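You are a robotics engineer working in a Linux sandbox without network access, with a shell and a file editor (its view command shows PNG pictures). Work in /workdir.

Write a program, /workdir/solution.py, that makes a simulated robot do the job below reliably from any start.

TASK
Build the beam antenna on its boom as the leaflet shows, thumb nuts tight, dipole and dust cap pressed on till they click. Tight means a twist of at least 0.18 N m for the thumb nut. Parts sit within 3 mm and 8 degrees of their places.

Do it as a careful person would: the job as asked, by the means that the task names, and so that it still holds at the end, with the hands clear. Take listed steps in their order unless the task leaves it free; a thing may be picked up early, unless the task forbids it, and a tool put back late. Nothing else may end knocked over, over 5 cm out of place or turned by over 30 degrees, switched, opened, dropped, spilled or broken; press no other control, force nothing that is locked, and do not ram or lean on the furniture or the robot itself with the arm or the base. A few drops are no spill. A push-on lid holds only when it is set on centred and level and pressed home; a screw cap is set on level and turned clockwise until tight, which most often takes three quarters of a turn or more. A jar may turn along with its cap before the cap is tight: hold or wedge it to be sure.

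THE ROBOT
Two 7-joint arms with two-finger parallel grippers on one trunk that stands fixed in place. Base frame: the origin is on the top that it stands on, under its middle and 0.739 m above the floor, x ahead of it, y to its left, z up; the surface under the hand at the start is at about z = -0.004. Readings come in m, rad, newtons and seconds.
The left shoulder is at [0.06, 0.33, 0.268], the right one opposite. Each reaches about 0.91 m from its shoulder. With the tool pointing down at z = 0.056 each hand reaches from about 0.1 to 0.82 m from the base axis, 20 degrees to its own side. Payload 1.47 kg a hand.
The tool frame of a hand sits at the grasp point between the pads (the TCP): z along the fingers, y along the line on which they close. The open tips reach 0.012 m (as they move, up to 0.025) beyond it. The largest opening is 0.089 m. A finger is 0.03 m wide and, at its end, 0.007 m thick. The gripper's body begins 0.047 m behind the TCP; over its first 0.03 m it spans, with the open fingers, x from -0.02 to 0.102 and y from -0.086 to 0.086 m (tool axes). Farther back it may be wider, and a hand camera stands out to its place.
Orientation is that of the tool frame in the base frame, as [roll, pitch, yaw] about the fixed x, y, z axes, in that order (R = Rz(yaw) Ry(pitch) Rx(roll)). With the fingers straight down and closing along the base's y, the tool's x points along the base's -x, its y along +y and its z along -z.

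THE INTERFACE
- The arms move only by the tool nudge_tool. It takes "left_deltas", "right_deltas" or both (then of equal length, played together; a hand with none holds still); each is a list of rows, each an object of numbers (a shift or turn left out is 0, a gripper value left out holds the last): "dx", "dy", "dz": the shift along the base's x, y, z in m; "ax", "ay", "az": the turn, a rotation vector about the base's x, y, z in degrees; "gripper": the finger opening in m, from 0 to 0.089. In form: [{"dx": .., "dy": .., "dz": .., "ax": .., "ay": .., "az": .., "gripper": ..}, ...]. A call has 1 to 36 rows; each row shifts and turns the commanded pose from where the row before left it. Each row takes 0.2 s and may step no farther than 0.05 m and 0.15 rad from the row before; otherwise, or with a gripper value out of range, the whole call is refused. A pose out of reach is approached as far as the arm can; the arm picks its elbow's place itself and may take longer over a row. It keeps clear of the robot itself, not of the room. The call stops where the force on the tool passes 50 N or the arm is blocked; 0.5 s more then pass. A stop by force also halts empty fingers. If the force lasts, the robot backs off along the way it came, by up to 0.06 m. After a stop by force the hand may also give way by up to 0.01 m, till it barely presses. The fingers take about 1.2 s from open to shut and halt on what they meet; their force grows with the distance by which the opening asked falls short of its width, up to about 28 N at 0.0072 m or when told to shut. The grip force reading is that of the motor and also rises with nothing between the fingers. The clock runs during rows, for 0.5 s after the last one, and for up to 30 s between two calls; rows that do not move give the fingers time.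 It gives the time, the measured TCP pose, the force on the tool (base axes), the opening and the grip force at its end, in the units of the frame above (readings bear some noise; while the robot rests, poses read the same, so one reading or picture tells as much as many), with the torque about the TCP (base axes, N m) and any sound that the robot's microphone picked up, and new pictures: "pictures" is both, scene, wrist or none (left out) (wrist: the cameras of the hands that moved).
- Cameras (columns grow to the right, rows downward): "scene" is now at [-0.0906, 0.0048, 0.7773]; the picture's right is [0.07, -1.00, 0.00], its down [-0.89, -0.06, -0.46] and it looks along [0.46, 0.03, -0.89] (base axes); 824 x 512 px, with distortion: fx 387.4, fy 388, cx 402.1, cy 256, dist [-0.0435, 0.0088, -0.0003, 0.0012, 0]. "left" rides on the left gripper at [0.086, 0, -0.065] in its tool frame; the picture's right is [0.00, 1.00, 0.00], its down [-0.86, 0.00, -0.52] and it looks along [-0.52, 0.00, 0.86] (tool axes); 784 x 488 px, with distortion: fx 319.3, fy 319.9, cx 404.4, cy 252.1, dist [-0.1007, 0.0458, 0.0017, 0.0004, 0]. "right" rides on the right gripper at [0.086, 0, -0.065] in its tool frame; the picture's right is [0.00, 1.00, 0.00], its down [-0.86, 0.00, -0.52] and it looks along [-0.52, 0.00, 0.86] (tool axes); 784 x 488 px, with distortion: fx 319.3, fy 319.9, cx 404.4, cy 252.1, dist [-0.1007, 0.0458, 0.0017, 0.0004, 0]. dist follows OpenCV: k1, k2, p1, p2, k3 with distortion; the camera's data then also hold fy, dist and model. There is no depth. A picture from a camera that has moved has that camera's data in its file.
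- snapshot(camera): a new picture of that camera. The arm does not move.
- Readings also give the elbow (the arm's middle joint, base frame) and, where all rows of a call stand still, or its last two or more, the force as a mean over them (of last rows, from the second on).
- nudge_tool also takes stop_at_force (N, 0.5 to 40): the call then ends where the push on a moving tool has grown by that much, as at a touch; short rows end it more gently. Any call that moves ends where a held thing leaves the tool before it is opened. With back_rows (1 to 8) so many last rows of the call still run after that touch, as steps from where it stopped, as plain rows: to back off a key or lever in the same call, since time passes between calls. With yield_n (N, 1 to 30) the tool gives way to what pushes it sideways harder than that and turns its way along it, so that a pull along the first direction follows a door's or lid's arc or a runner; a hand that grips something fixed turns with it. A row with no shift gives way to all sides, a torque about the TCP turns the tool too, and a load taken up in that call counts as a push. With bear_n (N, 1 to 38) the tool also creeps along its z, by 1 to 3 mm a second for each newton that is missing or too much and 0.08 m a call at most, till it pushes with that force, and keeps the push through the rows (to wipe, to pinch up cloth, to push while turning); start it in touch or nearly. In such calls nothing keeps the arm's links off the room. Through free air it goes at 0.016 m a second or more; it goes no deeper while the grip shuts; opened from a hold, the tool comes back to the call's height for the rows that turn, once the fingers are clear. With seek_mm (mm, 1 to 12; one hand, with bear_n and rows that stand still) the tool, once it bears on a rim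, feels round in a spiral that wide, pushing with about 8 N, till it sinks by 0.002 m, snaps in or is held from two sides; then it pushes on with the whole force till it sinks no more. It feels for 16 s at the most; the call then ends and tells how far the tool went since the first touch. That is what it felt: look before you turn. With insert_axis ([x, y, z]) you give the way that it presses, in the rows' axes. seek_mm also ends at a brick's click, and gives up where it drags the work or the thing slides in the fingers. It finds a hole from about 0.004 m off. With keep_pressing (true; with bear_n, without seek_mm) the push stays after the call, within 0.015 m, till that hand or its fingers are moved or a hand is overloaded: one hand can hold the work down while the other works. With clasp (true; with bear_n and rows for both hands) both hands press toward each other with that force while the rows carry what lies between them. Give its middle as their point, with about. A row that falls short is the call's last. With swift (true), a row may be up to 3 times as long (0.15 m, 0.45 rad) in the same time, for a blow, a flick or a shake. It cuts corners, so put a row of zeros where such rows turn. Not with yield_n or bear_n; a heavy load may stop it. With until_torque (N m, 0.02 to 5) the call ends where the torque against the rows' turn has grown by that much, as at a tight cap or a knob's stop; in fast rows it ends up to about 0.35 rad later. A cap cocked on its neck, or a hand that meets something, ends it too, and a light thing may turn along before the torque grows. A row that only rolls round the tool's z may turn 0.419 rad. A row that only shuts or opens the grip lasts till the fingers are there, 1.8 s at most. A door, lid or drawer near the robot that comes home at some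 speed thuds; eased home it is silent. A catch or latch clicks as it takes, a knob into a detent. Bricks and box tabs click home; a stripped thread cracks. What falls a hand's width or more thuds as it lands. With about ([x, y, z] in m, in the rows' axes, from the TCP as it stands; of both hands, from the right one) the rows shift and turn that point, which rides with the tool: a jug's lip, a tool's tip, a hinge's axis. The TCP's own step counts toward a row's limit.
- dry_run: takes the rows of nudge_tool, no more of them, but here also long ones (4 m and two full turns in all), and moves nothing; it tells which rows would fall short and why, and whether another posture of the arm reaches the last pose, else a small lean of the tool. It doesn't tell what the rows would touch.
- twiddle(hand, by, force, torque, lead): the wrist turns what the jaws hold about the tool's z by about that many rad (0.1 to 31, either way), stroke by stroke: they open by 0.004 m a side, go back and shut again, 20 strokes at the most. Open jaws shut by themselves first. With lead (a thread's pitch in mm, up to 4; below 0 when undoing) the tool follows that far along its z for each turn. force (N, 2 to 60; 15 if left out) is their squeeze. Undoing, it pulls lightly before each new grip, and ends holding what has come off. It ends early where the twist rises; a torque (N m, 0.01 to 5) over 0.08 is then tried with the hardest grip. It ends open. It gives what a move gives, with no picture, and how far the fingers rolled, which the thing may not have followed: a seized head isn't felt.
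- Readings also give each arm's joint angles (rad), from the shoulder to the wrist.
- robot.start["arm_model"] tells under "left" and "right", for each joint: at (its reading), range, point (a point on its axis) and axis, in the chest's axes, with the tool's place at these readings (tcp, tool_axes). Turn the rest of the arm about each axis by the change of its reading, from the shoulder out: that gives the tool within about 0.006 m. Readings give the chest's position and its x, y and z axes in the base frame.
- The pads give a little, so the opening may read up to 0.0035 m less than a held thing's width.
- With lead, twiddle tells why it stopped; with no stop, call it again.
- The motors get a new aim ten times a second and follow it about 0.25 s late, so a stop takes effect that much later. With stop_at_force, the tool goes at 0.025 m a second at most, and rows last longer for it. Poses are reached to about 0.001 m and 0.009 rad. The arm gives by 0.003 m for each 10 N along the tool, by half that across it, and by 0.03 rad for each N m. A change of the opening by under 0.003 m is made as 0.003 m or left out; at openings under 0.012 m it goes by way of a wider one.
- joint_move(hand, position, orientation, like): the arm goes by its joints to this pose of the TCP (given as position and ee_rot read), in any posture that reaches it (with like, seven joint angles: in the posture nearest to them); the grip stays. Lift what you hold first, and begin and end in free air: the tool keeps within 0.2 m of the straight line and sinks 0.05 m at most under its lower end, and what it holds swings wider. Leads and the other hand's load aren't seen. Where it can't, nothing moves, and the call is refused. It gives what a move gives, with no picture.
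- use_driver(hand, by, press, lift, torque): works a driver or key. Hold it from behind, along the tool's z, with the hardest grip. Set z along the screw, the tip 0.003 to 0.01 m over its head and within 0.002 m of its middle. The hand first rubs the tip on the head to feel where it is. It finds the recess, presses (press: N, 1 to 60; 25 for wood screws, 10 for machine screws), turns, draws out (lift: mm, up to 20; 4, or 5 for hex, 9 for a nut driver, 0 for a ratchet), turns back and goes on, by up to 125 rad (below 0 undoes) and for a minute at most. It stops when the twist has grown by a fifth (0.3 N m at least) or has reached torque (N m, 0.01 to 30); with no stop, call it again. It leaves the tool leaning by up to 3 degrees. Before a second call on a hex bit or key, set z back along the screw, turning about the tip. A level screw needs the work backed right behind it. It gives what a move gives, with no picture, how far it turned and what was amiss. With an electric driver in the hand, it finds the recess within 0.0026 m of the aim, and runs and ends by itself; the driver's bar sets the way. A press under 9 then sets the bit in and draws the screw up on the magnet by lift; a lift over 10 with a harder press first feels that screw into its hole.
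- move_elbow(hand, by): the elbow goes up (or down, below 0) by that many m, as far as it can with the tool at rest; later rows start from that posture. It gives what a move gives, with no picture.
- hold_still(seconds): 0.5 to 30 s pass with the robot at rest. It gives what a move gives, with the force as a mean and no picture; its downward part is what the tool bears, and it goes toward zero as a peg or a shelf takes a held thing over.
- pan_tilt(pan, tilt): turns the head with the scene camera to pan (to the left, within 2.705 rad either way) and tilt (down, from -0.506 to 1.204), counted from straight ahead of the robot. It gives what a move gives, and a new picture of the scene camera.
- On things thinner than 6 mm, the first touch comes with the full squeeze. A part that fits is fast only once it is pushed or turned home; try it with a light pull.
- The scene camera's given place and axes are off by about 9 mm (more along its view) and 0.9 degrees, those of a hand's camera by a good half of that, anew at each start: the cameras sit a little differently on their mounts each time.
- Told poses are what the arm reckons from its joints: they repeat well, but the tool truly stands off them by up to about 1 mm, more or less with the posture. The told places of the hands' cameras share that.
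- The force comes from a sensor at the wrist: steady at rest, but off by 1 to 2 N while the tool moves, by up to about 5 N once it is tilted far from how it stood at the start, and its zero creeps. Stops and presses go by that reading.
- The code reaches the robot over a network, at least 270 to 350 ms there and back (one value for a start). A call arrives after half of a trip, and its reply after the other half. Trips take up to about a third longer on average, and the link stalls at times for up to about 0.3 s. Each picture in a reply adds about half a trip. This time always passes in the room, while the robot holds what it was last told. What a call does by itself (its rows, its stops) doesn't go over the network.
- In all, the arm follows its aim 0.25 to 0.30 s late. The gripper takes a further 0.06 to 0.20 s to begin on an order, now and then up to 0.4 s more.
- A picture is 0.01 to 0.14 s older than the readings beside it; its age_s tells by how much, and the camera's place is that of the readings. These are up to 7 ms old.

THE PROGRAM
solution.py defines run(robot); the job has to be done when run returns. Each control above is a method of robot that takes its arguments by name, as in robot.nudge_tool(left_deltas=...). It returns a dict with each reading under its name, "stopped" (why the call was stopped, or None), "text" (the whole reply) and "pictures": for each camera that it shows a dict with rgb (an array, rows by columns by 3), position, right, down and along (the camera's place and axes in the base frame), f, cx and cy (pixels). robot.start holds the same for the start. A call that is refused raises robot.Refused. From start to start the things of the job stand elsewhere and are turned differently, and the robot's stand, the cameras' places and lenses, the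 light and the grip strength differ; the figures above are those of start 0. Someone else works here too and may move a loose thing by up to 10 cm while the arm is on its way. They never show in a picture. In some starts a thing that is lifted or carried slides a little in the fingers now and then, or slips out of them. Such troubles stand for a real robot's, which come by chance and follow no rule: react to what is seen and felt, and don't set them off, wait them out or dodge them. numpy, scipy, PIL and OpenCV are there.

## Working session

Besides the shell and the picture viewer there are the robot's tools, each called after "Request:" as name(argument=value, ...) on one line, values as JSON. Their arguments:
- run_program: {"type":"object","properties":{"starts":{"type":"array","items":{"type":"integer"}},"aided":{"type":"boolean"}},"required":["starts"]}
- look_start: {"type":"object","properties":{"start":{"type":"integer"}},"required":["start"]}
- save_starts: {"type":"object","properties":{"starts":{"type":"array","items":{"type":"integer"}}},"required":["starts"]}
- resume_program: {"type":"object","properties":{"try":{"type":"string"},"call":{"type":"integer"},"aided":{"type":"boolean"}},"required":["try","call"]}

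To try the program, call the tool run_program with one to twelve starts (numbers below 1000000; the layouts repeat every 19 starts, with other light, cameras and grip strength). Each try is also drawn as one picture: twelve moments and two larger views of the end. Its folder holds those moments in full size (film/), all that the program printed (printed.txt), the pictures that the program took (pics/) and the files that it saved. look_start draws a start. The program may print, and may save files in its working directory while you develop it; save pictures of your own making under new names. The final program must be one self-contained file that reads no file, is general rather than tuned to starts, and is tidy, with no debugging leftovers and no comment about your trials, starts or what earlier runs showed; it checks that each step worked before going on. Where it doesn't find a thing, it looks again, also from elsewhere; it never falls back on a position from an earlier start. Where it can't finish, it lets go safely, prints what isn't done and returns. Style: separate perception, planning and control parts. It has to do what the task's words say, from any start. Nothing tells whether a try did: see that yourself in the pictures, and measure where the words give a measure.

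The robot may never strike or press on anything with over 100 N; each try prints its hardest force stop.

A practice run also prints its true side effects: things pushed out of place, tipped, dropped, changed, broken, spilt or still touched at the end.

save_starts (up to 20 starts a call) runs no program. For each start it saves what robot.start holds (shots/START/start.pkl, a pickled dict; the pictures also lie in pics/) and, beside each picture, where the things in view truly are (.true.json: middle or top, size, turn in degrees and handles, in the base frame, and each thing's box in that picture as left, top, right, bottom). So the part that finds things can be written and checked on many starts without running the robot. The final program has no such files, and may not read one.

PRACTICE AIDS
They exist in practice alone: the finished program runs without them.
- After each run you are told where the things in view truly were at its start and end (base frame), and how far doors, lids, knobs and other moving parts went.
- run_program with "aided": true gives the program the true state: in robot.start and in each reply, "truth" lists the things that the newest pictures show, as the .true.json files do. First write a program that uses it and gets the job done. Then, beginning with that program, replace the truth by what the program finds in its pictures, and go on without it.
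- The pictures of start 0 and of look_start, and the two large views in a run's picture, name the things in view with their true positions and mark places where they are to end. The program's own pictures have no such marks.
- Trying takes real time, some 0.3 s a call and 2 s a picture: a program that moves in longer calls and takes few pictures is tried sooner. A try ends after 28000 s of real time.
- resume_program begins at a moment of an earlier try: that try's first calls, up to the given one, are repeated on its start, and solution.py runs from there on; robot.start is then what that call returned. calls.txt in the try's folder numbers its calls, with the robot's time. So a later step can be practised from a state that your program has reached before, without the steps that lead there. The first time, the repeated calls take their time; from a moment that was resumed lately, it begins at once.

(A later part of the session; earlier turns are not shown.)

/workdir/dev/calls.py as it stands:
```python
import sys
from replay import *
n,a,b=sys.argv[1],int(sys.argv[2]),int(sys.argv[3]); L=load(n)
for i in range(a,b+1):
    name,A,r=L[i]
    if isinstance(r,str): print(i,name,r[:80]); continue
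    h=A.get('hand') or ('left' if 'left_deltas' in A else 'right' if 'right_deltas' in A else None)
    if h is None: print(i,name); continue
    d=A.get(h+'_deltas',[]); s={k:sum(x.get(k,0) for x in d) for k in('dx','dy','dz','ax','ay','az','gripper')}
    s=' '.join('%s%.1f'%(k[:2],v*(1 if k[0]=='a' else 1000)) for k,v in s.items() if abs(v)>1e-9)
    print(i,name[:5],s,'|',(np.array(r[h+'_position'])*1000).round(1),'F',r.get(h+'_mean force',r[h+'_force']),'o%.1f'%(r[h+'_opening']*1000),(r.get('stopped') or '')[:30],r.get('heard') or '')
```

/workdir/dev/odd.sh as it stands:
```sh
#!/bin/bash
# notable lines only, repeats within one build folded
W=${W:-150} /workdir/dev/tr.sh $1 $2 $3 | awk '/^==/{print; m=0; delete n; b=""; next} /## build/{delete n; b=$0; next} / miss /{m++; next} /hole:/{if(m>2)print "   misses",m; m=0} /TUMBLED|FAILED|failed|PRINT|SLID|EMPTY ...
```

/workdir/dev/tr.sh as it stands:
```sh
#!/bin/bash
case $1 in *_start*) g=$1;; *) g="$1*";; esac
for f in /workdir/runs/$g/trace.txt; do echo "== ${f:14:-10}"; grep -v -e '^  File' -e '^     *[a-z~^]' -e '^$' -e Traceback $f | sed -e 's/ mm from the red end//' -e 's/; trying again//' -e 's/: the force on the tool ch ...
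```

Request:
run_program(starts=[83,102,121,86,105,78,82,85,87,88,89,91], aided=true)

```text
start 83: the program ran to its end; ended at 1923 s after 782 calls; force stops 0; side effects: none; picture: runs/028_start83/film.png
truly, at the start (base frame, m): element saddle middle [0.112, -0.059, 0.004], turned -101.0 degrees; red element middle [0.481, 0.357, 0.015], turned -117.0 degrees; element saddle middle [0.41, -0.419, 0.012], turned -163.0 degrees; gold element middle [0.515, 0.425, 0.015], turned -117.0 degrees; element saddle middle [0.258, -0.508, 0.004], turned 138.0 degrees; green element middle [0.464, 0.323, 0.015], turned -117.0 degrees; element saddle middle [0.451, -0.08, 0.004], turned 161.0 degrees; blue element middle [0.498, 0.391, 0.015], turned -117.0 degrees; thumb nut middle [0.061, -0.217, 0.0], turned -20.0 degrees; thumb nut middle [0.426, -0.175, 0.0], turned -57.0 degrees; thumb nut middle [0.425, -0.49, 0.0], turned 62.0 degrees; thumb nut middle [0.266, -0.241, 0.008], turned -119.0 degrees; loop dipole middle [0.444, 0.282, 0.023], turned -117.0 degrees; dust cap middle [0.11, -0.262, 0.0], turned -126.0 degrees; antenna boom middle [0.351, 0.008, 0.041], turned -97.0 degrees; element rest middle [0.477, 0.349, 0.003], turned -117.0 degrees
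truly, at the end (base frame, m): element saddle middle [0.372, 0.169, 0.067], turned -97.0 degrees; red element middle [0.372, 0.169, 0.077], turned 82.0 degrees; element saddle middle [0.33, -0.153, 0.067], turned -98.0 degrees; gold element middle [0.352, 0.015, 0.077], turned -98.0 degrees; element saddle middle [0.341, -0.069, 0.067], turned -98.0 degrees; green element middle [0.341, -0.069, 0.077], turned -97.0 degrees; element saddle middle [0.352, 0.015, 0.067], turned -98.0 degrees; blue element middle [0.33, -0.153, 0.077], turned -97.0 degrees; thumb nut middle [0.372, 0.169, 0.088], turned 24.0 degrees; thumb nut middle [0.352, 0.015, 0.088], turned -59.0 degrees; thumb nut middle [0.33, -0.153, 0.088], turned 162.0 degrees; thumb nut middle [0.341, -0.069, 0.088], turned -128.0 degrees; loop dipole middle [0.362, 0.095, 0.087], turned -98.0 degrees; dust cap middle [0.362, 0.095, 0.105], turned -63.0 degrees; steward radio middle [0.254, -0.715, 0.071], turned -95.0 degrees; steward radio middle [0.145, -0.701, 0.071], turned -99.0 degrees

start 102: the program ran to its end; ended at 1862 s after 821 calls; force stops 0; side effects: none; picture: runs/028_start102/film.png
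truly, at the start (base frame, m): element saddle middle [0.112, -0.059, 0.003], turned -101.0 degrees; red element middle [0.481, 0.357, 0.015], turned -117.0 degrees; element saddle middle [0.41, -0.419, 0.011], turned -163.0 degrees; gold element middle [0.515, 0.425, 0.015], turned -117.0 degrees; element saddle middle [0.258, -0.508, 0.003], turned 138.0 degrees; green element middle [0.464, 0.323, 0.015], turned -117.0 degrees; element saddle middle [0.451, -0.08, 0.003], turned 161.0 degrees; blue element middle [0.498, 0.391, 0.015], turned -117.0 degrees; thumb nut middle [0.061, -0.217, 0.0], turned -20.0 degrees; thumb nut middle [0.426, -0.175, 0.0], turned -57.0 degrees; thumb nut middle [0.425, -0.49, 0.0], turned 62.0 degrees; thumb nut middle [0.266, -0.241, 0.008], turned -119.0 degrees; loop dipole middle [0.444, 0.282, 0.023], turned -117.0 degrees; dust cap middle [0.11, -0.262, 0.0], turned -126.0 degrees; antenna boom middle [0.351, 0.008, 0.041], turned -97.0 degrees; antenna leaflet middle [0.603, -0.022, 0.125], turned -97.0 degrees
truly, at the end (base frame, m): element saddle middle [0.373, 0.169, 0.066], turned -99.0 degrees; red element middle [0.373, 0.169, 0.077], turned 80.0 degrees; element saddle middle [0.33, -0.152, 0.066], turned -99.0 degrees; gold element middle [0.353, 0.015, 0.077], turned 82.0 degrees; element saddle middle [0.342, -0.069, 0.066], turned -98.0 degrees; green element middle [0.342, -0.069, 0.077], turned 83.0 degrees; element saddle middle [0.353, 0.016, 0.066], turned -97.0 degrees; blue element middle [0.33, -0.152, 0.077], turned 79.0 degrees; thumb nut middle [0.353, 0.016, 0.088], turned -3.0 degrees; thumb nut middle [0.373, 0.169, 0.088], turned -53.0 degrees; thumb nut middle [0.33, -0.153, 0.088], turned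 58.0 degrees; thumb nut middle [0.341, -0.069, 0.088], turned -91.0 degrees; loop dipole middle [0.363, 0.095, 0.087], turned -98.0 degrees; dust cap middle [0.363, 0.095, 0.104], turned -103.0 degrees; steward radio middle [0.254, -0.715, 0.071], turned -95.0 degrees; steward radio middle [0.145, -0.701, 0.071], turned -99.0 degrees

start 121: the program ran to its end; ended at 2113 s after 904 calls; force stops 0; side effects: none; picture: runs/028_start121/film.png
truly, at the start (base frame, m): element saddle middle [0.112, -0.059, 0.001], turned -101.0 degrees; red element middle [0.481, 0.357, 0.012], turned -117.0 degrees; element saddle middle [0.41, -0.419, 0.009], turned -163.0 degrees; gold element middle [0.515, 0.425, 0.012], turned -117.0 degrees; element saddle middle [0.258, -0.508, 0.001], turned 138.0 degrees; green element middle [0.464, 0.323, 0.012], turned -117.0 degrees; element saddle middle [0.451, -0.08, 0.001], turned 161.0 degrees; blue element middle [0.498, 0.391, 0.012], turned -117.0 degrees; thumb nut middle [0.061, -0.217, -0.003], turned -20.0 degrees; thumb nut middle [0.426, -0.175, -0.003], turned -57.0 degrees; thumb nut middle [0.425, -0.49, -0.003], turned 62.0 degrees; thumb nut middle [0.266, -0.241, 0.005], turned -119.0 degrees; loop dipole middle [0.444, 0.282, 0.021], turned -117.0 degrees; dust cap middle [0.11, -0.262, -0.002], turned -126.0 degrees; antenna boom middle [0.351, 0.008, 0.038], turned -97.0 degrees; antenna leaflet middle [0.603, -0.022, 0.123], turned -97.0 degrees
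truly, at the end (base frame, m): element saddle middle [0.329, -0.152, 0.064], turned -98.0 degrees; red element middle [0.373, 0.169, 0.074], turned -97.0 degrees; element saddle middle [0.341, -0.069, 0.064], turned -98.0 degrees; gold element middle [0.352, 0.016, 0.074], turned -97.0 degrees; element saddle middle [0.352, 0.016, 0.064], turned -97.0 degrees; green element middle [0.341, -0.069, 0.074], turned 83.0 degrees; element saddle middle [0.373, 0.169, 0.064], turned -98.0 degrees; blue element middle [0.329, -0.153, 0.074], turned -98.0 degrees; thumb nut middle [0.373, 0.169, 0.085], turned -84.0 degrees; thumb nut middle [0.353, 0.016, 0.085], turned 52.0 degrees; thumb nut middle [0.33, -0.153, 0.085], turned 157.0 degrees; thumb nut middle [0.341, -0.069, 0.085], turned -82.0 degrees; loop dipole middle [0.363, 0.095, 0.085], turned -98.0 degrees; dust cap middle [0.363, 0.095, 0.102], turned -46.0 degrees; steward radio middle [0.254, -0.715, 0.069], turned -95.0 degrees; steward radio middle [0.145, -0.701, 0.069], turned -99.0 degrees

start 86: the program ran to its end; ended at 2134 s after 905 calls; force stops 0; side effects: none; picture: runs/028_start86/film.png
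truly, at the start (base frame, m): element saddle middle [0.4, -0.111, 0.009], turned -161.0 degrees; red element middle [0.164, 0.17, 0.02], turned -63.0 degrees; element saddle middle [0.5, -0.512, 0.013], turned 84.0 degrees; gold element middle [0.13, 0.237, 0.02], turned -63.0 degrees; element saddle middle [0.572, -0.375, 0.009], turned 53.0 degrees; green element middle [0.182, 0.136, 0.02], turned -63.0 degrees; element saddle middle [0.386, -0.445, 0.017], turned -101.0 degrees; blue element middle [0.147, 0.203, 0.02], turned -63.0 degrees; thumb nut middle [0.218, -0.276, 0.005], turned 87.0 degrees; thumb nut middle [0.315, -0.453, 0.013], turned 64.0 degrees; thumb nut middle [0.23, -0.446, 0.005], turned 85.0 degrees; thumb nut middle [0.252, -0.528, 0.005], turned 133.0 degrees; loop dipole middle [0.202, 0.095, 0.029], turned -63.0 degrees; dust cap middle [0.43, -0.284, 0.006], turned 35.0 degrees; antenna leaflet middle [0.555, -0.123, 0.131], turned -86.0 degrees; antenna boom middle [0.315, -0.169, 0.046], turned -84.0 degrees
truly, at the end (base frame, m): element saddle middle [0.296, -0.007, 0.072], turned -83.0 degrees; red element middle [0.296, -0.007, 0.082], turned -84.0 degrees; element saddle middle [0.324, -0.246, 0.072], turned -83.0 degrees; gold element middle [0.314, -0.161, 0.082], turned -84.0 degrees; element saddle middle [0.333, -0.329, 0.072], turned 95.0 degrees; green element middle [0.324, -0.246, 0.082], turned -82.0 degrees; element saddle middle [0.314, -0.161, 0.072], turned -84.0 degrees; blue element middle [0.333, -0.329, 0.082], turned -84.0 degrees; thumb nut middle [0.296, -0.007, 0.093], turned 143.0 degrees; thumb nut middle [0.324, -0.246, 0.093], turned 62.0 degrees; thumb nut middle [0.314, -0.161, 0.093],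 turned 68.0 degrees; thumb nut middle [0.333, -0.33, 0.093], turned -155.0 degrees; loop dipole middle [0.305, -0.082, 0.093], turned -84.0 degrees; dust cap middle [0.305, -0.082, 0.11], turned 105.0 degrees; blade fuse middle [0.274, 0.544, 0.022], turned -84.0 degrees; blade fuse middle [0.28, 0.484, 0.022], turned -84.0 degrees

start 105: the program ran to its end; ended at 2224 s after 931 calls; force stops 0; side effects: none; picture: runs/028_start105/film.png
truly, at the start (base frame, m): element saddle middle [0.4, -0.111, 0.01], turned -161.0 degrees; red element middle [0.164, 0.17, 0.021], turned -63.0 degrees; element saddle middle [0.5, -0.512, 0.014], turned 84.0 degrees; gold element middle [0.13, 0.237, 0.021], turned -63.0 degrees; element saddle middle [0.572, -0.375, 0.01], turned 53.0 degrees; green element middle [0.182, 0.136, 0.021], turned -63.0 degrees; element saddle middle [0.386, -0.445, 0.018], turned -101.0 degrees; blue element middle [0.147, 0.203, 0.021], turned -63.0 degrees; thumb nut middle [0.218, -0.276, 0.006], turned 87.0 degrees; thumb nut middle [0.315, -0.453, 0.014], turned 64.0 degrees; thumb nut middle [0.23, -0.446, 0.006], turned 84.0 degrees; thumb nut middle [0.252, -0.528, 0.006], turned 133.0 degrees; loop dipole middle [0.202, 0.095, 0.03], turned -63.0 degrees; dust cap middle [0.43, -0.284, 0.007], turned 35.0 degrees; parts board middle [0.382, -0.478, 0.003], turned -83.0 degrees; antenna boom middle [0.315, -0.169, 0.047], turned -84.0 degrees
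truly, at the end (base frame, m): element saddle middle [0.297, -0.007, 0.073], turned -84.0 degrees; red element middle [0.297, -0.007, 0.083], turned -84.0 degrees; element saddle middle [0.323, -0.245, 0.073], turned 96.0 degrees; gold element middle [0.314, -0.161, 0.083], turned -84.0 degrees; element saddle middle [0.333, -0.33, 0.073], turned 96.0 degrees; green element middle [0.323, -0.245, 0.083], turned -84.0 degrees; element saddle middle [0.314, -0.162, 0.073], turned 96.0 degrees; blue element middle [0.332, -0.33, 0.083], turned -84.0 degrees; thumb nut middle [0.297, -0.007, 0.094], turned 157.0 degrees; thumb nut middle [0.314, -0.161, 0.094], turned 168.0 degrees; thumb nut middle [0.323, -0.246, 0.094], turned 65.0 degrees; thumb nut middle [0.333, -0.33, 0.094], turned -174.0 degrees; loop dipole middle [0.305, -0.082, 0.094], turned -84.0 degrees; dust cap middle [0.305, -0.082, 0.111], turned 99.0 degrees; blade fuse middle [0.274, 0.544, 0.023], turned -84.0 degrees; blade fuse middle [0.28, 0.484, 0.023], turned -84.0 degrees

start 78: the program ran to its end; ended at 1902 s after 801 calls; force stops 0; side effects: none; picture: runs/028_start78/film.png
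truly, at the start (base frame, m): element saddle middle [0.558, -0.153, 0.007], turned 28.0 degrees; red element middle [0.448, 0.546, 0.018], turned -83.0 degrees; element saddle middle [0.388, 0.082, 0.007], turned 93.0 degrees; gold element middle [0.439, 0.622, 0.018], turned -83.0 degrees; element saddle middle [0.235, -0.054, 0.015], turned -34.0 degrees; green element middle [0.452, 0.508, 0.018], turned -83.0 degrees; element saddle middle [0.473, -0.098, 0.007], turned -20.0 degrees; blue element middle [0.443, 0.584, 0.018], turned -83.0 degrees; thumb nut middle [0.15, 0.092, 0.003], turned -91.0 degrees; thumb nut middle [0.219, -0.244, 0.004], turned -161.0 degrees; thumb nut middle [0.339, -0.097, 0.011], turned 68.0 degrees; thumb nut middle [0.069, -0.207, 0.003], turned -2.0 degrees; loop dipole middle [0.458, 0.463, 0.026], turned -83.0 degrees; dust cap middle [0.129, -0.073, 0.003], turned -124.0 degrees; element rest middle [0.449, 0.537, 0.006], turned -83.0 degrees; antenna leaflet middle [0.538, 0.184, 0.128], turned -94.0 degrees
truly, at the end (base frame, m): element saddle middle [0.293, 0.111, 0.07], turned 86.0 degrees; red element middle [0.311, 0.35, 0.08], turned -94.0 degrees; element saddle middle [0.287, 0.026, 0.07], turned 85.0 degrees; gold element middle [0.3, 0.196, 0.08], turned 86.0 degrees; element saddle middle [0.311, 0.35, 0.07], turned -95.0 degrees; green element middle [0.294, 0.111, 0.08], turned -94.0 degrees; element saddle middle [0.299, 0.195, 0.07], turned 86.0 degrees; blue element middle [0.287, 0.026, 0.08], turned -95.0 degrees; thumb nut middle [0.311, 0.35, 0.091], turned -44.0 degrees; thumb nut middle [0.293, 0.11, 0.091], turned -52.0 degrees; thumb nut middle [0.287, 0.026, 0.091], turned 60.0 degrees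; thumb nut middle [0.3, 0.195, 0.091], turned -134.0 degrees; loop dipole middle [0.306, 0.275, 0.09], turned -94.0 degrees; dust cap middle [0.306, 0.275, 0.108], turned -153.0 degrees; steward radio middle [0.24, -0.54, 0.074], turned -92.0 degrees; steward radio middle [0.13, -0.531, 0.074], turned -96.0 degrees

start 82: the program ran to its end; ended at 1957 s after 795 calls; force stops 0; side effects: none; picture: runs/028_start82/film.png
truly, at the start (base frame, m): element saddle middle [0.086, -0.207, 0.001], turned 131.0 degrees; red element middle [0.304, 0.491, 0.012], turned -52.0 degrees; element saddle middle [0.143, 0.088, 0.001], turned -154.0 degrees; gold element middle [0.257, 0.551, 0.012], turned -52.0 degrees; element saddle middle [0.503, -0.207, 0.001], turned -166.0 degrees; green element middle [0.327, 0.461, 0.012], turned -52.0 degrees; element saddle middle [0.262, -0.142, 0.005], turned 98.0 degrees; blue element middle [0.28, 0.521, 0.012], turned -52.0 degrees; thumb nut middle [0.426, 0.124, -0.003], turned -73.0 degrees; thumb nut middle [0.356, -0.24, 0.005], turned -88.0 degrees; thumb nut middle [0.153, -0.056, -0.003], turned 36.0 degrees; thumb nut middle [0.234, -0.393, -0.003], turned -146.0 degrees; loop dipole middle [0.355, 0.424, 0.021], turned -52.0 degrees; dust cap middle [0.375, -0.184, 0.006], turned -157.0 degrees; antenna leaflet middle [0.563, 0.178, 0.123], turned -91.0 degrees; antenna boom middle [0.317, 0.141, 0.038], turned -89.0 degrees
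truly, at the end (base frame, m): element saddle middle [0.316, 0.148, 0.064], turned 91.0 degrees; red element middle [0.313, 0.303, 0.074], turned -89.0 degrees; element saddle middle [0.313, 0.302, 0.064], turned -89.0 degrees; gold element middle [0.316, 0.148, 0.074], turned -89.0 degrees; element saddle middle [0.32, -0.022, 0.064], turned -89.0 degrees; green element middle [0.318, 0.063, 0.074], turned -89.0 degrees; element saddle middle [0.318, 0.063, 0.064], turned 91.0 degrees; blue element middle [0.32, -0.022, 0.074], turned -89.0 degrees; thumb nut middle [0.316, 0.148, 0.085], turned -68.0 degrees; thumb nut middle [0.318, 0.063, 0.085], turned -118.0 degrees; thumb nut middle [0.313, 0.303, 0.085], turned 106.0 degrees; thumb nut middle [0.32, -0.022, 0.085], turned 171.0 degrees; loop dipole middle [0.315, 0.228, 0.085], turned -89.0 degrees; dust cap middle [0.315, 0.228, 0.102], turned -172.0 degrees; steward radio middle [0.219, -0.591, 0.069], turned -91.0 degrees; steward radio middle [0.33, -0.589, 0.069], turned -87.0 degrees

start 85: the program ran to its end; ended at 1872 s after 754 calls; force stops 0; side effects: none; picture: runs/028_start85/film.png
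truly, at the start (base frame, m): element saddle middle [0.385, -0.336, 0.016], turned -63.0 degrees; red element middle [0.324, 0.329, 0.02], turned -64.0 degrees; element saddle middle [0.489, -0.224, 0.008], turned -33.0 degrees; gold element middle [0.29, 0.397, 0.02], turned -64.0 degrees; element saddle middle [0.425, -0.429, 0.012], turned 130.0 degrees; green element middle [0.341, 0.295, 0.02], turned -64.0 degrees; element saddle middle [0.438, -0.335, 0.016], turned 143.0 degrees; blue element middle [0.307, 0.363, 0.02], turned -64.0 degrees; thumb nut middle [0.151, -0.15, 0.005], turned -45.0 degrees; thumb nut middle [0.606, -0.266, 0.005], turned -108.0 degrees; thumb nut middle [0.423, -0.545, 0.005], turned -13.0 degrees; thumb nut middle [0.372, -0.493, 0.005], turned -39.0 degrees; loop dipole middle [0.198, 0.104, 0.013], turned 14.0 degrees; dust cap middle [0.456, -0.149, 0.005], turned 152.0 degrees; parts board middle [0.356, -0.332, 0.002], turned -82.0 degrees; antenna leaflet middle [0.575, 0.035, 0.13], turned -85.0 degrees
truly, at the end (base frame, m): element saddle middle [0.325, 0.15, 0.071], turned -83.0 degrees; red element middle [0.325, 0.15, 0.082], turned -84.0 degrees; element saddle middle [0.351, -0.089, 0.071], turned 97.0 degrees; gold element middle [0.342, -0.005, 0.082], turned -83.0 degrees; element saddle middle [0.361, -0.174, 0.071], turned -84.0 degrees; green element middle [0.352, -0.088, 0.082], turned -83.0 degrees; element saddle middle [0.342, -0.005, 0.071], turned -84.0 degrees; blue element middle [0.36, -0.174, 0.082], turned -84.0 degrees; thumb nut middle [0.325, 0.15, 0.093], turned 28.0 degrees; thumb nut middle [0.36, -0.173, 0.093], turned -133.0 degrees; thumb nut middle [0.351, -0.089, 0.093],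 turned 46.0 degrees; thumb nut middle [0.342, -0.004, 0.093], turned 36.0 degrees; loop dipole middle [0.333, 0.075, 0.092], turned -84.0 degrees; dust cap middle [0.333, 0.075, 0.109], turned 158.0 degrees; purple channel crystal middle [0.263, 0.575, 0.024], turned -84.0 degrees; pink channel crystal middle [0.269, 0.516, 0.024], turned -84.0 degrees

start 87: the program ran to its end; ended at 7730 s after 3536 calls; force stops 0; side effects: none; picture: runs/028_start87/film.png
truly, at the start (base frame, m): element saddle middle [0.268, -0.238, 0.004], turned 2.0 degrees; red element middle [0.394, 0.289, 0.015], turned -61.0 degrees; element saddle middle [0.36, -0.589, 0.004], turned 37.0 degrees; gold element middle [0.356, 0.355, 0.015], turned -61.0 degrees; element saddle middle [0.213, -0.467, 0.004], turned -67.0 degrees; green element middle [0.412, 0.256, 0.015], turned -61.0 degrees; element saddle middle [0.191, -0.365, 0.004], turned 170.0 degrees; blue element middle [0.375, 0.322, 0.015], turned -61.0 degrees; thumb nut middle [0.468, -0.532, 0.0], turned -25.0 degrees; thumb nut middle [0.152, -0.173, 0.0], turned 156.0 degrees; thumb nut middle [0.456, -0.311, 0.008], turned 133.0 degrees; thumb nut middle [0.537, -0.362, 0.0], turned -32.0 degrees; loop dipole middle [0.435, 0.216, 0.024], turned -61.0 degrees; dust cap middle [0.266, -0.556, 0.001], turned -153.0 degrees; antenna leaflet middle [0.611, -0.059, 0.126], turned -88.0 degrees; antenna boom middle [0.358, -0.072, 0.041], turned -88.0 degrees
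truly, at the end (base frame, m): element saddle middle [0.36, -0.15, 0.067], turned 91.0 degrees; red element middle [0.351, 0.09, 0.077], turned -88.0 degrees; element saddle middle [0.362, -0.235, 0.067], turned 92.0 degrees; gold element middle [0.356, -0.065, 0.077], turned -88.0 degrees; element saddle middle [0.357, -0.065, 0.067], turned -88.0 degrees; green element middle [0.359, -0.151, 0.077], turned -89.0 degrees; element saddle middle [0.351, 0.09, 0.067], turned -88.0 degrees; blue element middle [0.362, -0.235, 0.077], turned -88.0 degrees; thumb nut middle [0.359, -0.15, 0.088], turned -14.0 degrees; thumb nut middle [0.351, 0.089, 0.088], turned 61.0 degrees; thumb nut middle [0.357, -0.066, 0.088], turned 119.0 degrees; thumb nut middle [0.362, -0.235, 0.094], turned -31.0 degrees; loop dipole middle [0.435, 0.216, 0.024], turned -61.0 degrees; dust cap middle [0.266, -0.556, 0.001], turned -153.0 degrees; orange link plug middle [0.261, 0.577, 0.016], turned -88.0 degrees; white link plug middle [0.264, 0.517, 0.016], turned -88.0 degrees

start 88: the program ran to its end; ended at 5048 s after 2678 calls; force stops 0; side effects: beam nut3 on the floor; picture: runs/028_start88/film.png
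truly, at the start (base frame, m): element saddle middle [0.257, -0.188, 0.008], turned -48.0 degrees; red element middle [0.291, 0.397, 0.019], turned -58.0 degrees; element saddle middle [0.64, -0.147, 0.008], turned 30.0 degrees; gold element middle [0.251, 0.462, 0.019], turned -58.0 degrees; element saddle middle [0.24, -0.048, 0.008], turned -7.0 degrees; green element middle [0.311, 0.365, 0.019], turned -58.0 degrees; element saddle middle [0.358, -0.487, 0.008], turned -32.0 degrees; blue element middle [0.271, 0.429, 0.019], turned -58.0 degrees; thumb nut middle [0.306, -0.348, 0.004], turned -175.0 degrees; thumb nut middle [0.238, -0.131, 0.004], turned 62.0 degrees; thumb nut middle [0.493, -0.068, 0.004], turned -101.0 degrees; thumb nut middle [0.454, -0.408, 0.004], turned 38.0 degrees; loop dipole middle [0.335, 0.325, 0.028], turned -58.0 degrees; dust cap middle [0.475, -0.451, 0.005], turned 16.0 degrees; antenna boom middle [0.377, 0.031, 0.045], turned -85.0 degrees; antenna leaflet middle [0.626, 0.142, 0.13], turned -85.0 degrees
truly, at the end (base frame, m): element saddle middle [0.376, 0.038, 0.071], turned -85.0 degrees; red element middle [0.363, 0.193, 0.081], turned -85.0 degrees; element saddle middle [0.384, -0.046, 0.071], turned 95.0 degrees; gold element middle [0.377, 0.038, 0.081], turned -85.0 degrees; element saddle middle [0.363, 0.193, 0.071], turned -86.0 degrees; green element middle [0.384, -0.046, 0.081], turned -86.0 degrees; element saddle middle [0.391, -0.131, 0.071], turned 95.0 degrees; blue element middle [0.39, -0.131, 0.081], turned -84.0 degrees; thumb nut middle [0.384, -0.047, 0.092], turned 67.0 degrees; thumb nut middle [0.362, 0.192, 0.092], turned -17.0 degrees; thumb nut middle [0.376, 0.038, 0.092],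 turned -83.0 degrees; loop dipole middle [0.335, 0.325, 0.028], turned -58.0 degrees; dust cap middle [0.475, -0.451, 0.005], turned 16.0 degrees; plan key middle [0.258, 0.554, 0.028], turned -85.0 degrees; steward radio middle [0.223, -0.716, 0.076], turned -82.0 degrees; white link plug middle [0.252, 0.614, 0.02], turned -85.0 degrees

start 89: the program ran to its end; ended at 1947 s after 806 calls; force stops 0; side effects: none; picture: runs/028_start89/film.png
truly, at the start (base frame, m): element saddle middle [0.547, -0.252, 0.003], turned -168.0 degrees; red element middle [0.445, 0.477, 0.014], turned -98.0 degrees; element saddle middle [0.199, -0.214, 0.003], turned -161.0 degrees; gold element middle [0.455, 0.552, 0.014], turned -98.0 degrees; element saddle middle [0.218, 0.062, 0.003], turned -15.0 degrees; green element middle [0.44, 0.439, 0.014], turned -98.0 degrees; element saddle middle [0.291, -0.365, 0.003], turned -5.0 degrees; blue element middle [0.45, 0.515, 0.014], turned -98.0 degrees; thumb nut middle [0.422, 0.112, -0.001], turned 4.0 degrees; thumb nut middle [0.36, -0.393, -0.001], turned -175.0 degrees; thumb nut middle [0.504, -0.17, -0.001], turned -88.0 degrees; thumb nut middle [0.608, -0.301, -0.001], turned -156.0 degrees; loop dipole middle [0.434, 0.394, 0.023], turned -98.0 degrees; dust cap middle [0.195, -0.162, 0.0], turned 171.0 degrees; antenna leaflet middle [0.551, 0.125, 0.125], turned -87.0 degrees; antenna boom middle [0.324, 0.12, 0.04], turned -87.0 degrees
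truly, at the end (base frame, m): element saddle middle [0.332, -0.042, 0.066], turned -87.0 degrees; red element middle [0.317, 0.282, 0.076], turned -87.0 degrees; element saddle middle [0.324, 0.127, 0.066], turned -87.0 degrees; gold element middle [0.324, 0.127, 0.076], turned 93.0 degrees; element saddle middle [0.316, 0.282, 0.066], turned 93.0 degrees; green element middle [0.328, 0.042, 0.076], turned 92.0 degrees; element saddle middle [0.328, 0.042, 0.066], turned 92.0 degrees; blue element middle [0.331, -0.043, 0.076], turned 92.0 degrees; thumb nut middle [0.317, 0.282, 0.087], turned 47.0 degrees; thumb nut middle [0.328, 0.042, 0.087], turned -159.0 degrees; thumb nut middle [0.324, 0.127, 0.087], turned -82.0 degrees; thumb nut middle [0.332, -0.043, 0.087], turned -84.0 degrees; loop dipole middle [0.32, 0.207, 0.087], turned -87.0 degrees; dust cap middle [0.32, 0.207, 0.104], turned -89.0 degrees; steward radio middle [0.245, -0.615, 0.071], turned -89.0 degrees; steward radio middle [0.355, -0.609, 0.071], turned -85.0 degrees

start 91: the program ran to its end; ended at 1982 s after 849 calls; force stops 0; side effects: none; picture: runs/028_start91/film.png
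truly, at the start (base frame, m): red element middle [0.272, 0.303, 0.012], turned -64.0 degrees; element saddle middle [0.484, -0.454, 0.005], turned 65.0 degrees; gold element middle [0.24, 0.371, 0.012], turned -64.0 degrees; element saddle middle [0.245, -0.476, 0.001], turned 64.0 degrees; green element middle [0.289, 0.269, 0.012], turned -64.0 degrees; element saddle middle [0.523, -0.321, 0.001], turned 19.0 degrees; blue element middle [0.256, 0.337, 0.012], turned -64.0 degrees; thumb nut middle [0.452, -0.115, -0.003], turned 71.0 degrees; thumb nut middle [0.278, -0.288, 0.005], turned -14.0 degrees; thumb nut middle [0.18, -0.011, -0.003], turned -22.0 degrees; loop dipole middle [0.309, 0.227, 0.021], turned -64.0 degrees; dust cap middle [0.119, -0.14, -0.002], turned -135.0 degrees; antenna leaflet middle [0.574, 0.022, 0.123], turned -86.0 degrees; parts board middle [0.381, -0.359, -0.006], turned -85.0 degrees; antenna boom middle [0.335, -0.029, 0.038], turned -85.0 degrees
truly, at the end (base frame, m): element saddle middle [0.321, 0.133, 0.064], turned 95.0 degrees; red element middle [0.321, 0.133, 0.074], turned -86.0 degrees; element saddle middle [0.348, -0.192, 0.064], turned 94.0 degrees; gold element middle [0.334, -0.022, 0.074], turned -85.0 degrees; element saddle middle [0.341, -0.107, 0.064], turned 94.0 degrees; green element middle [0.341, -0.107, 0.074], turned -86.0 degrees; element saddle middle [0.334, -0.022, 0.064], turned 95.0 degrees; blue element middle [0.348, -0.191, 0.074], turned -87.0 degrees; thumb nut middle [0.334, -0.022, 0.085], turned 69.0 degrees; thumb nut middle [0.341, -0.107, 0.085], turned -140.0 degrees; thumb nut middle [0.347, -0.191, 0.085], turned 54.0 degrees; thumb nut middle [0.322, 0.133, 0.085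], turned -71.0 degrees; loop dipole middle [0.327, 0.058, 0.085], turned -86.0 degrees; dust cap middle [0.327, 0.058, 0.102], turned -126.0 degrees; plan key middle [0.223, 0.496, 0.021], turned -85.0 degrees; white link plug middle [0.218, 0.556, 0.013], turned -85.0 degrees
```

```bash
cd /workdir; W=175 dev/tr.sh 028_start87 | awk '/build thumb nut 356/{p=1} p' | head -50
```

```text
634 1489 ## build thumb nut 356
641 1500 identify thumb nut [537.6 -362.1 -0.2 | 0.0 0.0 -41.2] 0.86 err [ 0.6 -0.1 -0.2] yaw -32.0 tilt 0
641 1500 take right grip(w26 lean0 c0.5) slant 0 spare 16
653 1520 inspect [-0. -0. -0.] sup 0.54 open 25.7 err [-0.1 -0.2 0.4] yaw -31.0 tilt 0
654 1522 > joint_move {} z126.8 F [0.8, 0.8, 1.4] stopped (right hand): the held thing left the tool
658 1528 PRINT the right arm stopped: stopped (right hand): the held thing left the tool
660 1529 on_seat None err [ 3.4 -85. -0.3] yaw -14.0 tilt 0
660 1529 ## near_seat right thumb nut 356 mm f
675 1554 EMPTY thumb nut [462.2 -281.5 2.8 | 0.0 0.0 0.0]
693 1584 EMPTY thumb nut [78.1 -385.3 2.8 | -0.0 -0.0 -177.6]
715 1628 EMPTY thumb nut [18.6 -288.7 2.8 | -0.0 -0.0 -177.6]
733 1656 EMPTY thumb nut [20.0 -369.8 2.8 | -0.0 -0.0 -177.6]
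742 1670 REFUSED joint_move was refused: it found no way there; nothing moved
744 1703 REFUSED joint_move was refused: it found no way there; nothing moved
746 1705 REFUSED joint_move was refused: it found no way there; nothing moved
751 1726 REFUSED joint_move was refused: it found no way there; nothing moved
753 1728 REFUSED joint_move was refused: it found no way there; nothing moved
755 1730 REFUSED joint_move was refused: it found no way there; nothing moved
769 1769 EMPTY thumb nut [76.8 274.7 2.8 | -0.0 -0.0 -177.6]
771 1798 REFUSED joint_move was refused: it found no way there; nothing moved
773 1800 REFUSED joint_move was refused: it found no way there; nothing moved
775 1802 REFUSED joint_move was refused: it found no way there; nothing moved
790 1831 identify thumb nut [24.6 294.2 5.7 | 90.0 -0.0 43.8] 0.47 err [-326.4 204.2 -82.3] yaw 61.0 tilt 0
795 1853 identify thumb nut [32.9 286.2 4.2 | 163.7 5.0 -177.9] 0.36 err [-318.1 196.2 -83.8] yaw 61.0 tilt 0
795 1853 EMPTY thumb nut [113.8 345.7 2.8 | -0.0 -0.0 -177.6]
820 1941 EMPTY thumb nut [19.8 289.2 2.8 | -0.0 -0.0 -177.6]
848 2039 EMPTY thumb nut [44.6 276.5 2.8 | -0.0 -0.0 -177.6]
871 2077 EMPTY thumb nut [113.2 -344.0 2.8 | -0.0 -0.0 -177.6]
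889 2109 EMPTY thumb nut [100.1 -369.8 2.8 | -0.0 -0.0 -177.6]
912 2170 EMPTY thumb nut [98.8 290.0 2.8 | -0.0 -0.0 -177.6]
930 2202 EMPTY thumb nut [318.8 317.5 2.8 | -0.0 -0.0 -177.6]
957 2266 EMPTY thumb nut [15.7 377.9 2.8 | -0.0 -0.0 -177.6]
974 2300 REFUSED joint_move was refused: it found no way there; nothing moved
976 2324 REFUSED joint_move was refused: it found no way there; nothing moved
978 2325 REFUSED joint_move was refused: it found no way there; nothing moved
991 2355 EMPTY thumb nut [102.4 -284.4 2.8 | -0.0 -0.0 -177.6]
1009 2380 EMPTY thumb nut [112.7 -316.8 2.8 | -0.0 -0.0 -177.6]
1038 2429 EMPTY thumb nut [5.3 -399.3 2.8 | -0.0 -0.0 -177.6]
1070 2482 EMPTY thumb nut [77.0 -272.4 2.8 | -0.0 -0.0 -177.6]
1078 2496 identify thumb nut [506.1 -7.8 5.9 | 90.0 -0.0 -95.7] 0.62 err [ 0.1 0.2 -0.1] yaw -96.0 tilt 90
1086 2512 identify thumb nut [506.2 -7.8 5.6 | 90.0 -0.0 -95.9] 0.70 err [ 0.2 0.2 -0.4] yaw -96.0 tilt 90
1086 2512 take right grip(w26 lean90 c4.5) slant 15 spare 16
1100 2537 inspect [-0.1 -0.1 0. ] sup 0.25 open 26.0 err [ 0.4 0.4 -0.7] yaw -96.0 tilt 90
1100 2537 ## put_down right
1105 2551 > {'stop_at_force': 3} z19.1 F [0.4, -0.8, 0.6] stopped in row 13 (right hand) TOUCH
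1115 2568 identify thumb nut [141.4 -147.0 -0.0 | 0.0 0.0 -178.5] 0.90 err [-0.6 0. -0. ] yaw -41.0 tilt 0
1124 2588 identify thumb nut [141.4 -147.3 0.7 | -0.0 0.0 -176.5] 0.86 err [-0.6 -0.3 0.7] yaw -41.0 tilt 0
1124 2588 take left grip(w26 lean0 c0.5) slant 0 spare 16
1138 2611 inspect [ 0.2 0.2 -0. ] sup 0.54 open 25.1 err [0.1 0.4 0.5] yaw -42.0 tilt 0
1144 2621 inspect SLID [2.3 1.5 0. ] sup 0.78 open 25.1 err [-0.5 -2. 2. ] yaw -73.0 tilt 0
```

```bash
cd /workdir && N=3 W=150 dev/odd.sh 028_start88 | head -60
```

```text
== 028_start88
   misses 3
561 1349 ## build thumb nut 356
616 1436 > hold_still {'seconds': 1} z120.6 F [-0.2, -0.1, 0.1] heard: thud
618 1440 PRINT the thumb nut 356 does not show on its stud
620 1441 ## near_seat right thumb nut 356 mm f
648 1486 EMPTY thumb nut [85.9 278.1 6.7 | 0.0 0.0 -174.8]
668 1517 EMPTY thumb nut [116.9 334.5 6.7 | 0.0 0.0 -174.8]
686 1542 EMPTY thumb nut [28.4 282.4 6.7 | 0.0 0.0 -174.8]
1009 2070 PRINT no loose thumb nut was found
1011 2071 ## near_seat right thumb nut 356 mm f
1373 2679 PRINT no loose thumb nut was found
1375 2680 ## near_seat right thumb nut 356 mm f
1761 3387 PRINT no loose thumb nut was found
1890 3600 ## shove left False None
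1890 3600 ## shove right False None
1890 3600 ## shove left True None
1890 3600 ## shove right True None
1893 3635 PRINT no grip on the thumb nut is in reach
2231 4255 REFUSED joint_move was refused: it found no way there; nothing moved
2233 4258 REFUSED joint_move was refused: it found no way there; nothing moved
2516 4764 REFUSED joint_move was refused: it found no way there; nothing moved
2677 5046 PRINT Stopped: no loose thumb nut was found.
2678 5048 PRINT Not done: thumb nut 356, dipole 106 mm from the red end, dust cap 106 mm from the red end
2678 5048 END cpu 570
```

```bash
cd /workdir && W=200 dev/tr.sh 028_start87 1138 1400 | grep -v -e EMPTY -e REFUSED | head -40; echo; W=200 dev/tr.sh 028_start88 561 625; cd dev; python calls.py 028_start88 582 618
```

```text
== 028_start87
1138 2611 inspect [ 0.2 0.2 -0. ] sup 0.54 open 25.1 err [0.1 0.4 0.5] yaw -42.0 tilt 0
1144 2621 inspect SLID [2.3 1.5 0. ] sup 0.78 open 25.1 err [-0.5 -2. 2. ] yaw -73.0 tilt 0
1156 2639 miss [0. 0.] [-0.7 -1.1] [-1.1 -2.7 4.3]
1158 2643 miss [-1. -2.] [-1.1 -2.1] [-0.2 -0. 3.8]
1161 2648 miss [0. 0.] [-0.5 -0.4] [ 0.1 -1.2 4.8]
1164 2653 miss [0. 1.] [-0.4 -0.3] [-0.6 -2.5 4.3]
1167 2658 miss [ 0. -2.] [-0.3 -1.1] [-0.3 4.9 5.6]
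1170 2663 miss [1. 0.] [ 0. -0.9] [-3.2 0.4 4.7]
1173 2668 miss [-2. -1.] [-1.2 -0.5] [1.8 1.3 3.8]
1176 2673 miss [-1. 0.] [-1.2 -0.7] [-0. 0.1 3.8]
1180 2680 miss [-1. 1.] [-1.1 0.1] [ 1. -1.6 6.2]
1184 2686 miss [0. 0.] [-0.6 -0.5] [-1.3 0.9 6.5]
1187 2691 miss [0. 0.] [-0.5 -0.3] [-0.5 -0. 3.7]
1191 2698 miss [0. 1.] [-0.5 0.2] [-0.9 -2.1 5.7]
1195 2704 miss [1. 0.] [-0.3 -0.3] [-3.4 0.8 5.9]
1199 2711 miss [-2. -1.] [-1.1 -0.7] [1.3 3. 6.3]
1203 2718 miss [-1. 1.] [-1. -0.2] [ 1.9 -0.6 6. ]
1206 2723 miss [-2. -1.] [-1.1 -0.5] [2.2 1.1 3.6]
1210 2729 miss [-1. 1.] [-1.1 -0.1] [ 1.8 -0.6 6.1]
1213 2735 miss [0. 0.] [ 0.1 -0.1] [-0.4 0.3 5.6]
1216 2740 miss [-1. 1.] [-0.7 0.3] [ 0.7 -1.9 4.2]
1219 2745 miss [-1. -2.] [-0.5 -0.5] [0.2 3.8 5.4]
1223 2753 PRINT the thumb nut 356 does not find its mate
1227 2759 inspect SLID [ 1.1 2.6 -0. ] sup 0.63 open 25.1 err [ 0.2 -1.1 1.7] yaw -28.0 tilt 1
1237 2775 miss [0. 0.] [ 0.4 -0.7] [-0.2 0. 5.6]
1241 2782 miss [0. 1.] [0. 0.1] [ 0.7 -1. 4.5]
1245 2788 miss [-1. 1.] [-0.2 0.5] [-0.1 0.2 4.9]
1250 2796 miss [-1. -1.] [-0.7 -1.3] [ 0.7 -1.7 6.2]
1253 2801 miss [0. 2.] [0.1 1.5] [-0. -0.2 3.5]
1257 2808 miss [ 1. -2.] [ 0.7 -2.4] [-1.3 0.1 4.8]
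1260 2813 miss [-1. 2.] [-1. 1.8] [-0. 0.1 5.9]
1263 2818 miss [1. 0.] [ 1.3 -0.5] [ 0. -0.1 5.9]
1266 2823 miss [-1. 0.] [-0.7 -0.4] [-0. -0.5 4.6]
1269 2828 miss [1. 1.] [0.8 0.5] [-0.5 0.3 5.6]
1272 2833 miss [-2. 1.] [-1.7 0.9] [-0.3 -0.2 4.4]
1275 2838 miss [ 2. -2.] [ 2. -1.9] [-0.1 -0. 5.6]
1278 2843 miss [0. 3.] [0. 2.1] [-0.3 0.1 3.6]
1282 2850 miss [ 0. -2.] [ 0.4 -2.2] [ 0.1 -0.7 5.5]
1285 2855 miss [-2. 0.] [-1.8 0. ] [-0.4 0.1 5.9]

== 028_start88
561 1349 on_seat 0.1 err [ 0.3 -0.4 -0.1] yaw 67.0 tilt 0
561 1349 ## build thumb nut 356
568 1360 identify thumb nut [454.1 -407.7 4.0 | 0.0 0.0 12.0] 0.88 err [ 0.1 0.3 -0. ] yaw 38.0 tilt 0
568 1360 take right grip(w26 lean15 c3.1) slant 15 spare 16
582 1383 inspect [-0. -0. -0.] sup 0.49 open 25.8 err [ 0.6 0.4 -0.3] yaw 38.0 tilt 0
586 1389 inspect [-0.1 -0.1 -0. ] sup 0.63 open 25.8 err [ 0.5 -0.5 -0.3] yaw 61.0 tilt 0
596 1405 miss [0. 0.] [0.2 0.2] [ 1.6 -0.7 4.3]
600 1412 miss [ 1. -1.] [ 0.7 -0.4] [0. 0. 4.5]
605 1419 miss [-1. 1.] [-1.1 1.2] [-0.3 -0.1 7.7]
610 1428 hole: part [-0.4 -0.3 6.9] seen [-0.8 0.5 -0. ] cam [ 0.8 0.5 -0.3] F [-1.3 -0.5 5.9]
615 1433 on_seat None err [ 8. -84.1 -0.3] yaw 67.0 tilt 0
616 1436 > hold_still {'seconds': 1} z120.6 F [-0.2, -0.1, 0.1] heard: thud
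618 1440 PRINT the thumb nut 356 does not show on its stud
620 1441 on_seat None err [ 8. -84.1 -0.3] yaw 67.0 tilt 0
620 1441 ## near_seat right thumb nut 356 mm f
582 snapshot
583 joint  | [ 393.4 -133.   152.5] F [-0.1, 0.2, -0.5] o25.8  
584 nudge dx-0.3 dy0.4 dz-13.7 ax0.0 ay0.1 az0.0 | [ 393.4 -133.   138.2] F [-0.1, 0.0, -0.3] o25.8  
585 hold_still
586 snapshot
587 nudge dx-0.3 dy0.8 dz-12.0 ax0.0 ay0.1 az0.0 | [ 393.  -131.9  127. ] F [-0.4, -0.1, -0.1] o25.8  
588 nudge  | [ 393.1 -131.9  127.1] F [-0.3, -0.09, -0.23] o25.8  
589 nudge dx-4.0 dy-3.0 | [ 388.6 -134.3  126.4] F [-0.2, -0.1, -0.3] o25.8  
590 nudge dz-2.0 | [ 388.9 -134.2  124.3] F [-0.11, -0.08, -0.23] o25.8  
591 nudge dz-2.0 | [ 388.3 -134.2  123.1] F [0.0, 0.01, -0.19] o25.8  
592 nudge dz-2.0 | [ 388.8 -134.1  122.9] F [-1.05, -0.54, 3.72] o25.8  
593 nudge dx4.0 dy3.0 dz6.0 | [ 392.  -131.8  126.8] F [-0.13, -0.06, -0.36] o25.8  
594 nudge dz-2.0 | [ 392.2 -131.9  124.7] F [-0.23, -0.07, -0.27] o25.8  
595 nudge dz-2.0 | [ 392.1 -131.9  122.8] F [0.04, -0.19, 0.21] o25.8  
596 nudge dz-2.0 | [ 393.3 -131.7  122.8] F [0.17, -1.47, 4.07] o25.5  
597 nudge dx1.0 dy-1.0 dz6.0 | [ 393.5 -132.5  126.8] F [-0.19, -0.03, -0.27] o25.5  
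598 nudge dz-2.0 | [ 393.6 -132.1  124.6] F [-0.1, 0.01, -0.27] o25.5  
599 nudge dz-2.0 | [ 393.5 -132.4  123.2] F [-0.13, -0.11, -0.26] o25.5  
600 nudge dz-2.0 | [ 393.8 -132.3  122.8] F [-1.41, -0.76, 4.23] o25.5  
601 nudge dx-2.0 dy2.0 dz6.0 | [ 391.1 -130.3  127. ] F [-0.18, -0.1, -0.24] o25.5  
602 nudge dz-2.0 | [ 390.9 -130.6  125. ] F [0.01, -0.01, -0.19] o25.5  
603 nudge dz-2.0 | [ 391.2 -130.4  122.7] F [-0.11, -0.1, -0.09] o25.5  
604 nudge dz-2.0 | [ 391.8 -130.8  121.8] F [-0.07, -1.05, 2.51] o25.8  
605 nudge dz-2.0 | [ 392.  -130.7  121.8] F [-2.62, -1.42, 7.5] o25.8  
606 nudge dx1.0 dy-2.0 dz8.0 | [ 392.4 -132.2  127. ] F [-0.09, 0.05, -0.25] o25.8  
607 nudge dz-2.0 | [ 392.5 -132.5  124.6] F [-0.2, 0.0, -0.15] o25.8  
608 nudge dz-2.0 | [ 392.8 -132.4  123.3] F [-0.13, 0.01, -0.15] o25.8  
609 nudge dz-2.0 | [ 392.8 -132.2  121.5] F [-0.35, -0.18, 1.75] o25.8  
610 nudge dz-2.0 | [ 392.9 -132.2  121.5] F [-1.65, -0.58, 5.63] o25.8  
611 nudge dz1.0 | [ 392.9 -132.2  121.4] F [-1.54, -0.56, 5.52] o25.8  
612 nudge dz1.0 | [ 392.5 -132.4  121.4] F [0.89, -0.21, 2.84] o25.8  
613 nudge gr38.0 | [ 392.5 -132.3  120.5] F [0.02, -0.03, 0.86] o38.0  
614 hold_still
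615 snapshot
616 hold_still
617 nudge  | [233.2 547.  311.4] F [0.04, 0.34, -0.89] o23.9  
618 nudge dz40.0 | [ 392.5 -132.7  160.5] F [-0.4, 0.0, 0.0] o38.0  
```

```bash
cd /workdir && W=150 dev/tr.sh 028_start87 1300 9999 | grep -v -e EMPTY -e REFUSED -e ' miss ' | head -60
```

```text
== 028_start87
1303 2887 > {'stop_at_force': 8} z126.8 F [-2.5, 0.4, 3.2] stopped in row 3 (left hand) TOUCH
1304 2888 PRINT the thumb nut 356 does not find its mate
1304 2888 ## put_down left
1372 3006 identify thumb nut [33.4 283.4 10.6 | 46.6 -7.0 29.1] 0.44 err [-317.6 194.4 -77.4] yaw 61.0 tilt 0
1441 3254 identify thumb nut [116.7 326.8 17.0 | 90.0 0.0 51.7] 0.38 err [-234.3 237.8 -71. ] yaw 61.0 tilt 0
1470 3301 identify thumb nut [33.1 -286.6 6.2 | 90.0 -0.0 -55.4] 0.35 err [-328.9 -51.6 -87.8] yaw -31.0 tilt 0
1476 3309 identify thumb nut [30.4 -284.3 10.2 | 39.3 1.4 -135.9] 0.38 err [-331.6 -49.3 -83.8] yaw -31.0 tilt 0
1481 3323 identify thumb nut [39.7 -283.1 4.8 | 33.5 -3.6 -54.1] 0.39 err [-322.3 -48.1 -89.2] yaw -31.0 tilt 0
1533 3497 identify thumb nut [33.8 -373.0 5.4 | 40.6 -4.3 -9.2] 0.38 err [-325.2 -223. -82.6] yaw -14.0 tilt 0
1832 4091 PRINT no loose thumb nut was found
1848 4117 identify thumb nut [87.9 -376.9 12.8 | 27.5 6.0 58.3] 0.37 err [-274.1 -141.9 -81.2] yaw -31.0 tilt 0
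1878 4246 identify thumb nut [44.6 280.5 6.0 | 90.0 -0.0 80.1] 0.43 err [-306.4 191.5 -82. ] yaw 61.0 tilt 0
1888 4264 identify thumb nut [28.3 292.1 4.2 | 49.5 -8.4 26.1] 0.49 err [-322.7 203.1 -83.8] yaw 61.0 tilt 0
1936 4356 identify thumb nut [90.0 -377.9 20.0 | 168.0 -3.2 -178.4] 0.42 err [-272. -142.9 -74. ] yaw -31.0 tilt 0
1950 4381 identify thumb nut [42.7 -281.2 13.7 | 40.5 3.4 103.7] 0.37 err [-319.3 -46.2 -80.3] yaw -31.0 tilt 0
2013 4563 identify thumb nut [30.6 290.3 5.9 | 51.8 0.3 4.3] 0.49 err [-320.4 201.3 -82.1] yaw 61.0 tilt 0
2106 4722 identify thumb nut [31.6 -285.1 8.6 | 40.6 0.3 -178.9] 0.34 err [-330.4 -50.1 -85.4] yaw -31.0 tilt 0
2124 4753 identify thumb nut [27.8 -375.3 14.6 | 90.0 0.0 -33.2] 0.44 err [-334.2 -140.3 -79.4] yaw -31.0 tilt 0
2200 4981 identify thumb nut [45.0 280.3 5.6 | 90.0 -0.0 81.8] 0.44 err [-306. 191.3 -82.4] yaw 61.0 tilt 0
2326 5212 PRINT no loose thumb nut was found
2351 5348 identify thumb nut [30.8 289.0 4.5 | 33.4 -8.2 71.6] 0.43 err [-320.2 200. -83.5] yaw 61.0 tilt 0
2484 5591 identify thumb nut [31.9 -287.1 6.3 | 45.2 -1.5 176.1] 0.40 err [-330.1 -52.1 -87.7] yaw -31.0 tilt 0
2488 5602 identify thumb nut [36.7 -285.3 7.9 | 64.1 -10.1 -117.7] 0.49 err [-325.3 -50.3 -86.1] yaw -31.0 tilt 0
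2539 5708 identify thumb nut [32.6 -285.8 7.2 | 43.7 1.1 -179.7] 0.37 err [-329.4 -50.8 -86.8] yaw -31.0 tilt 0
2671 5960 identify thumb nut [33.7 -283.8 8.8 | 43.1 -1.9 -179.1] 0.36 err [-328.3 -48.8 -85.2] yaw -31.0 tilt 0
2674 5965 identify thumb nut [32.1 -283.3 10.4 | 47.0 -6.5 -98.4] 0.34 err [-329.9 -48.3 -83.6] yaw -31.0 tilt 0
2678 5974 identify thumb nut [40.3 -281.1 10.5 | 44.9 2.9 102.3] 0.33 err [-321.7 -46.1 -83.5] yaw -31.0 tilt 0
2723 6119 identify thumb nut [31.5 289.5 6.3 | 50.8 -0.7 0.8] 0.50 err [-319.5 200.5 -81.7] yaw 61.0 tilt 0
2733 6139 PRINT no loose thumb nut was found
2765 6203 identify thumb nut [30.9 289.9 6.0 | 50.0 0.6 3.5] 0.50 err [-320.1 200.9 -82. ] yaw 61.0 tilt 0
2775 6244 identify thumb nut [86.4 282.0 11.7 | 46.5 9.6 -27.0] 0.37 err [-264.6 193. -76.3] yaw 61.0 tilt 0
2840 6371 identify thumb nut [24.4 -366.8 6.1 | 90.0 0.0 -139.0] 0.44 err [-337.6 -131.8 -87.9] yaw -31.0 tilt 0
3058 6788 identify thumb nut [402.5 176.6 4.3 | 90.0 -0.0 -167.2] 0.16 err [ 51.5 87.6 -83.7] yaw 61.0 tilt 0
3061 6793 identify thumb nut [408.7 181.0 -7.8 | 90.0 0.0 30.8] 0.29 err [ 57.7 92. -95.8] yaw 61.0 tilt 0
3097 6861 PRINT no loose thumb nut was found
3192 7086 identify thumb nut [25.1 293.3 6.0 | 90.0 0.0 -140.0] 0.46 err [-325.9 204.3 -82. ] yaw 61.0 tilt 0
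3326 7310 identify thumb nut [72.8 -379.1 6.0 | 90.0 -0.0 106.1] 0.44 err [-289.2 -144.1 -88. ] yaw -31.0 tilt 0
3535 7727 PRINT Stopped: no loose thumb nut was found.
3536 7730 PRINT Not done: thumb nut 356, dipole 106 mm from the red end, dust cap 106 mm from the red end
3536 7730 END cpu 1752
```

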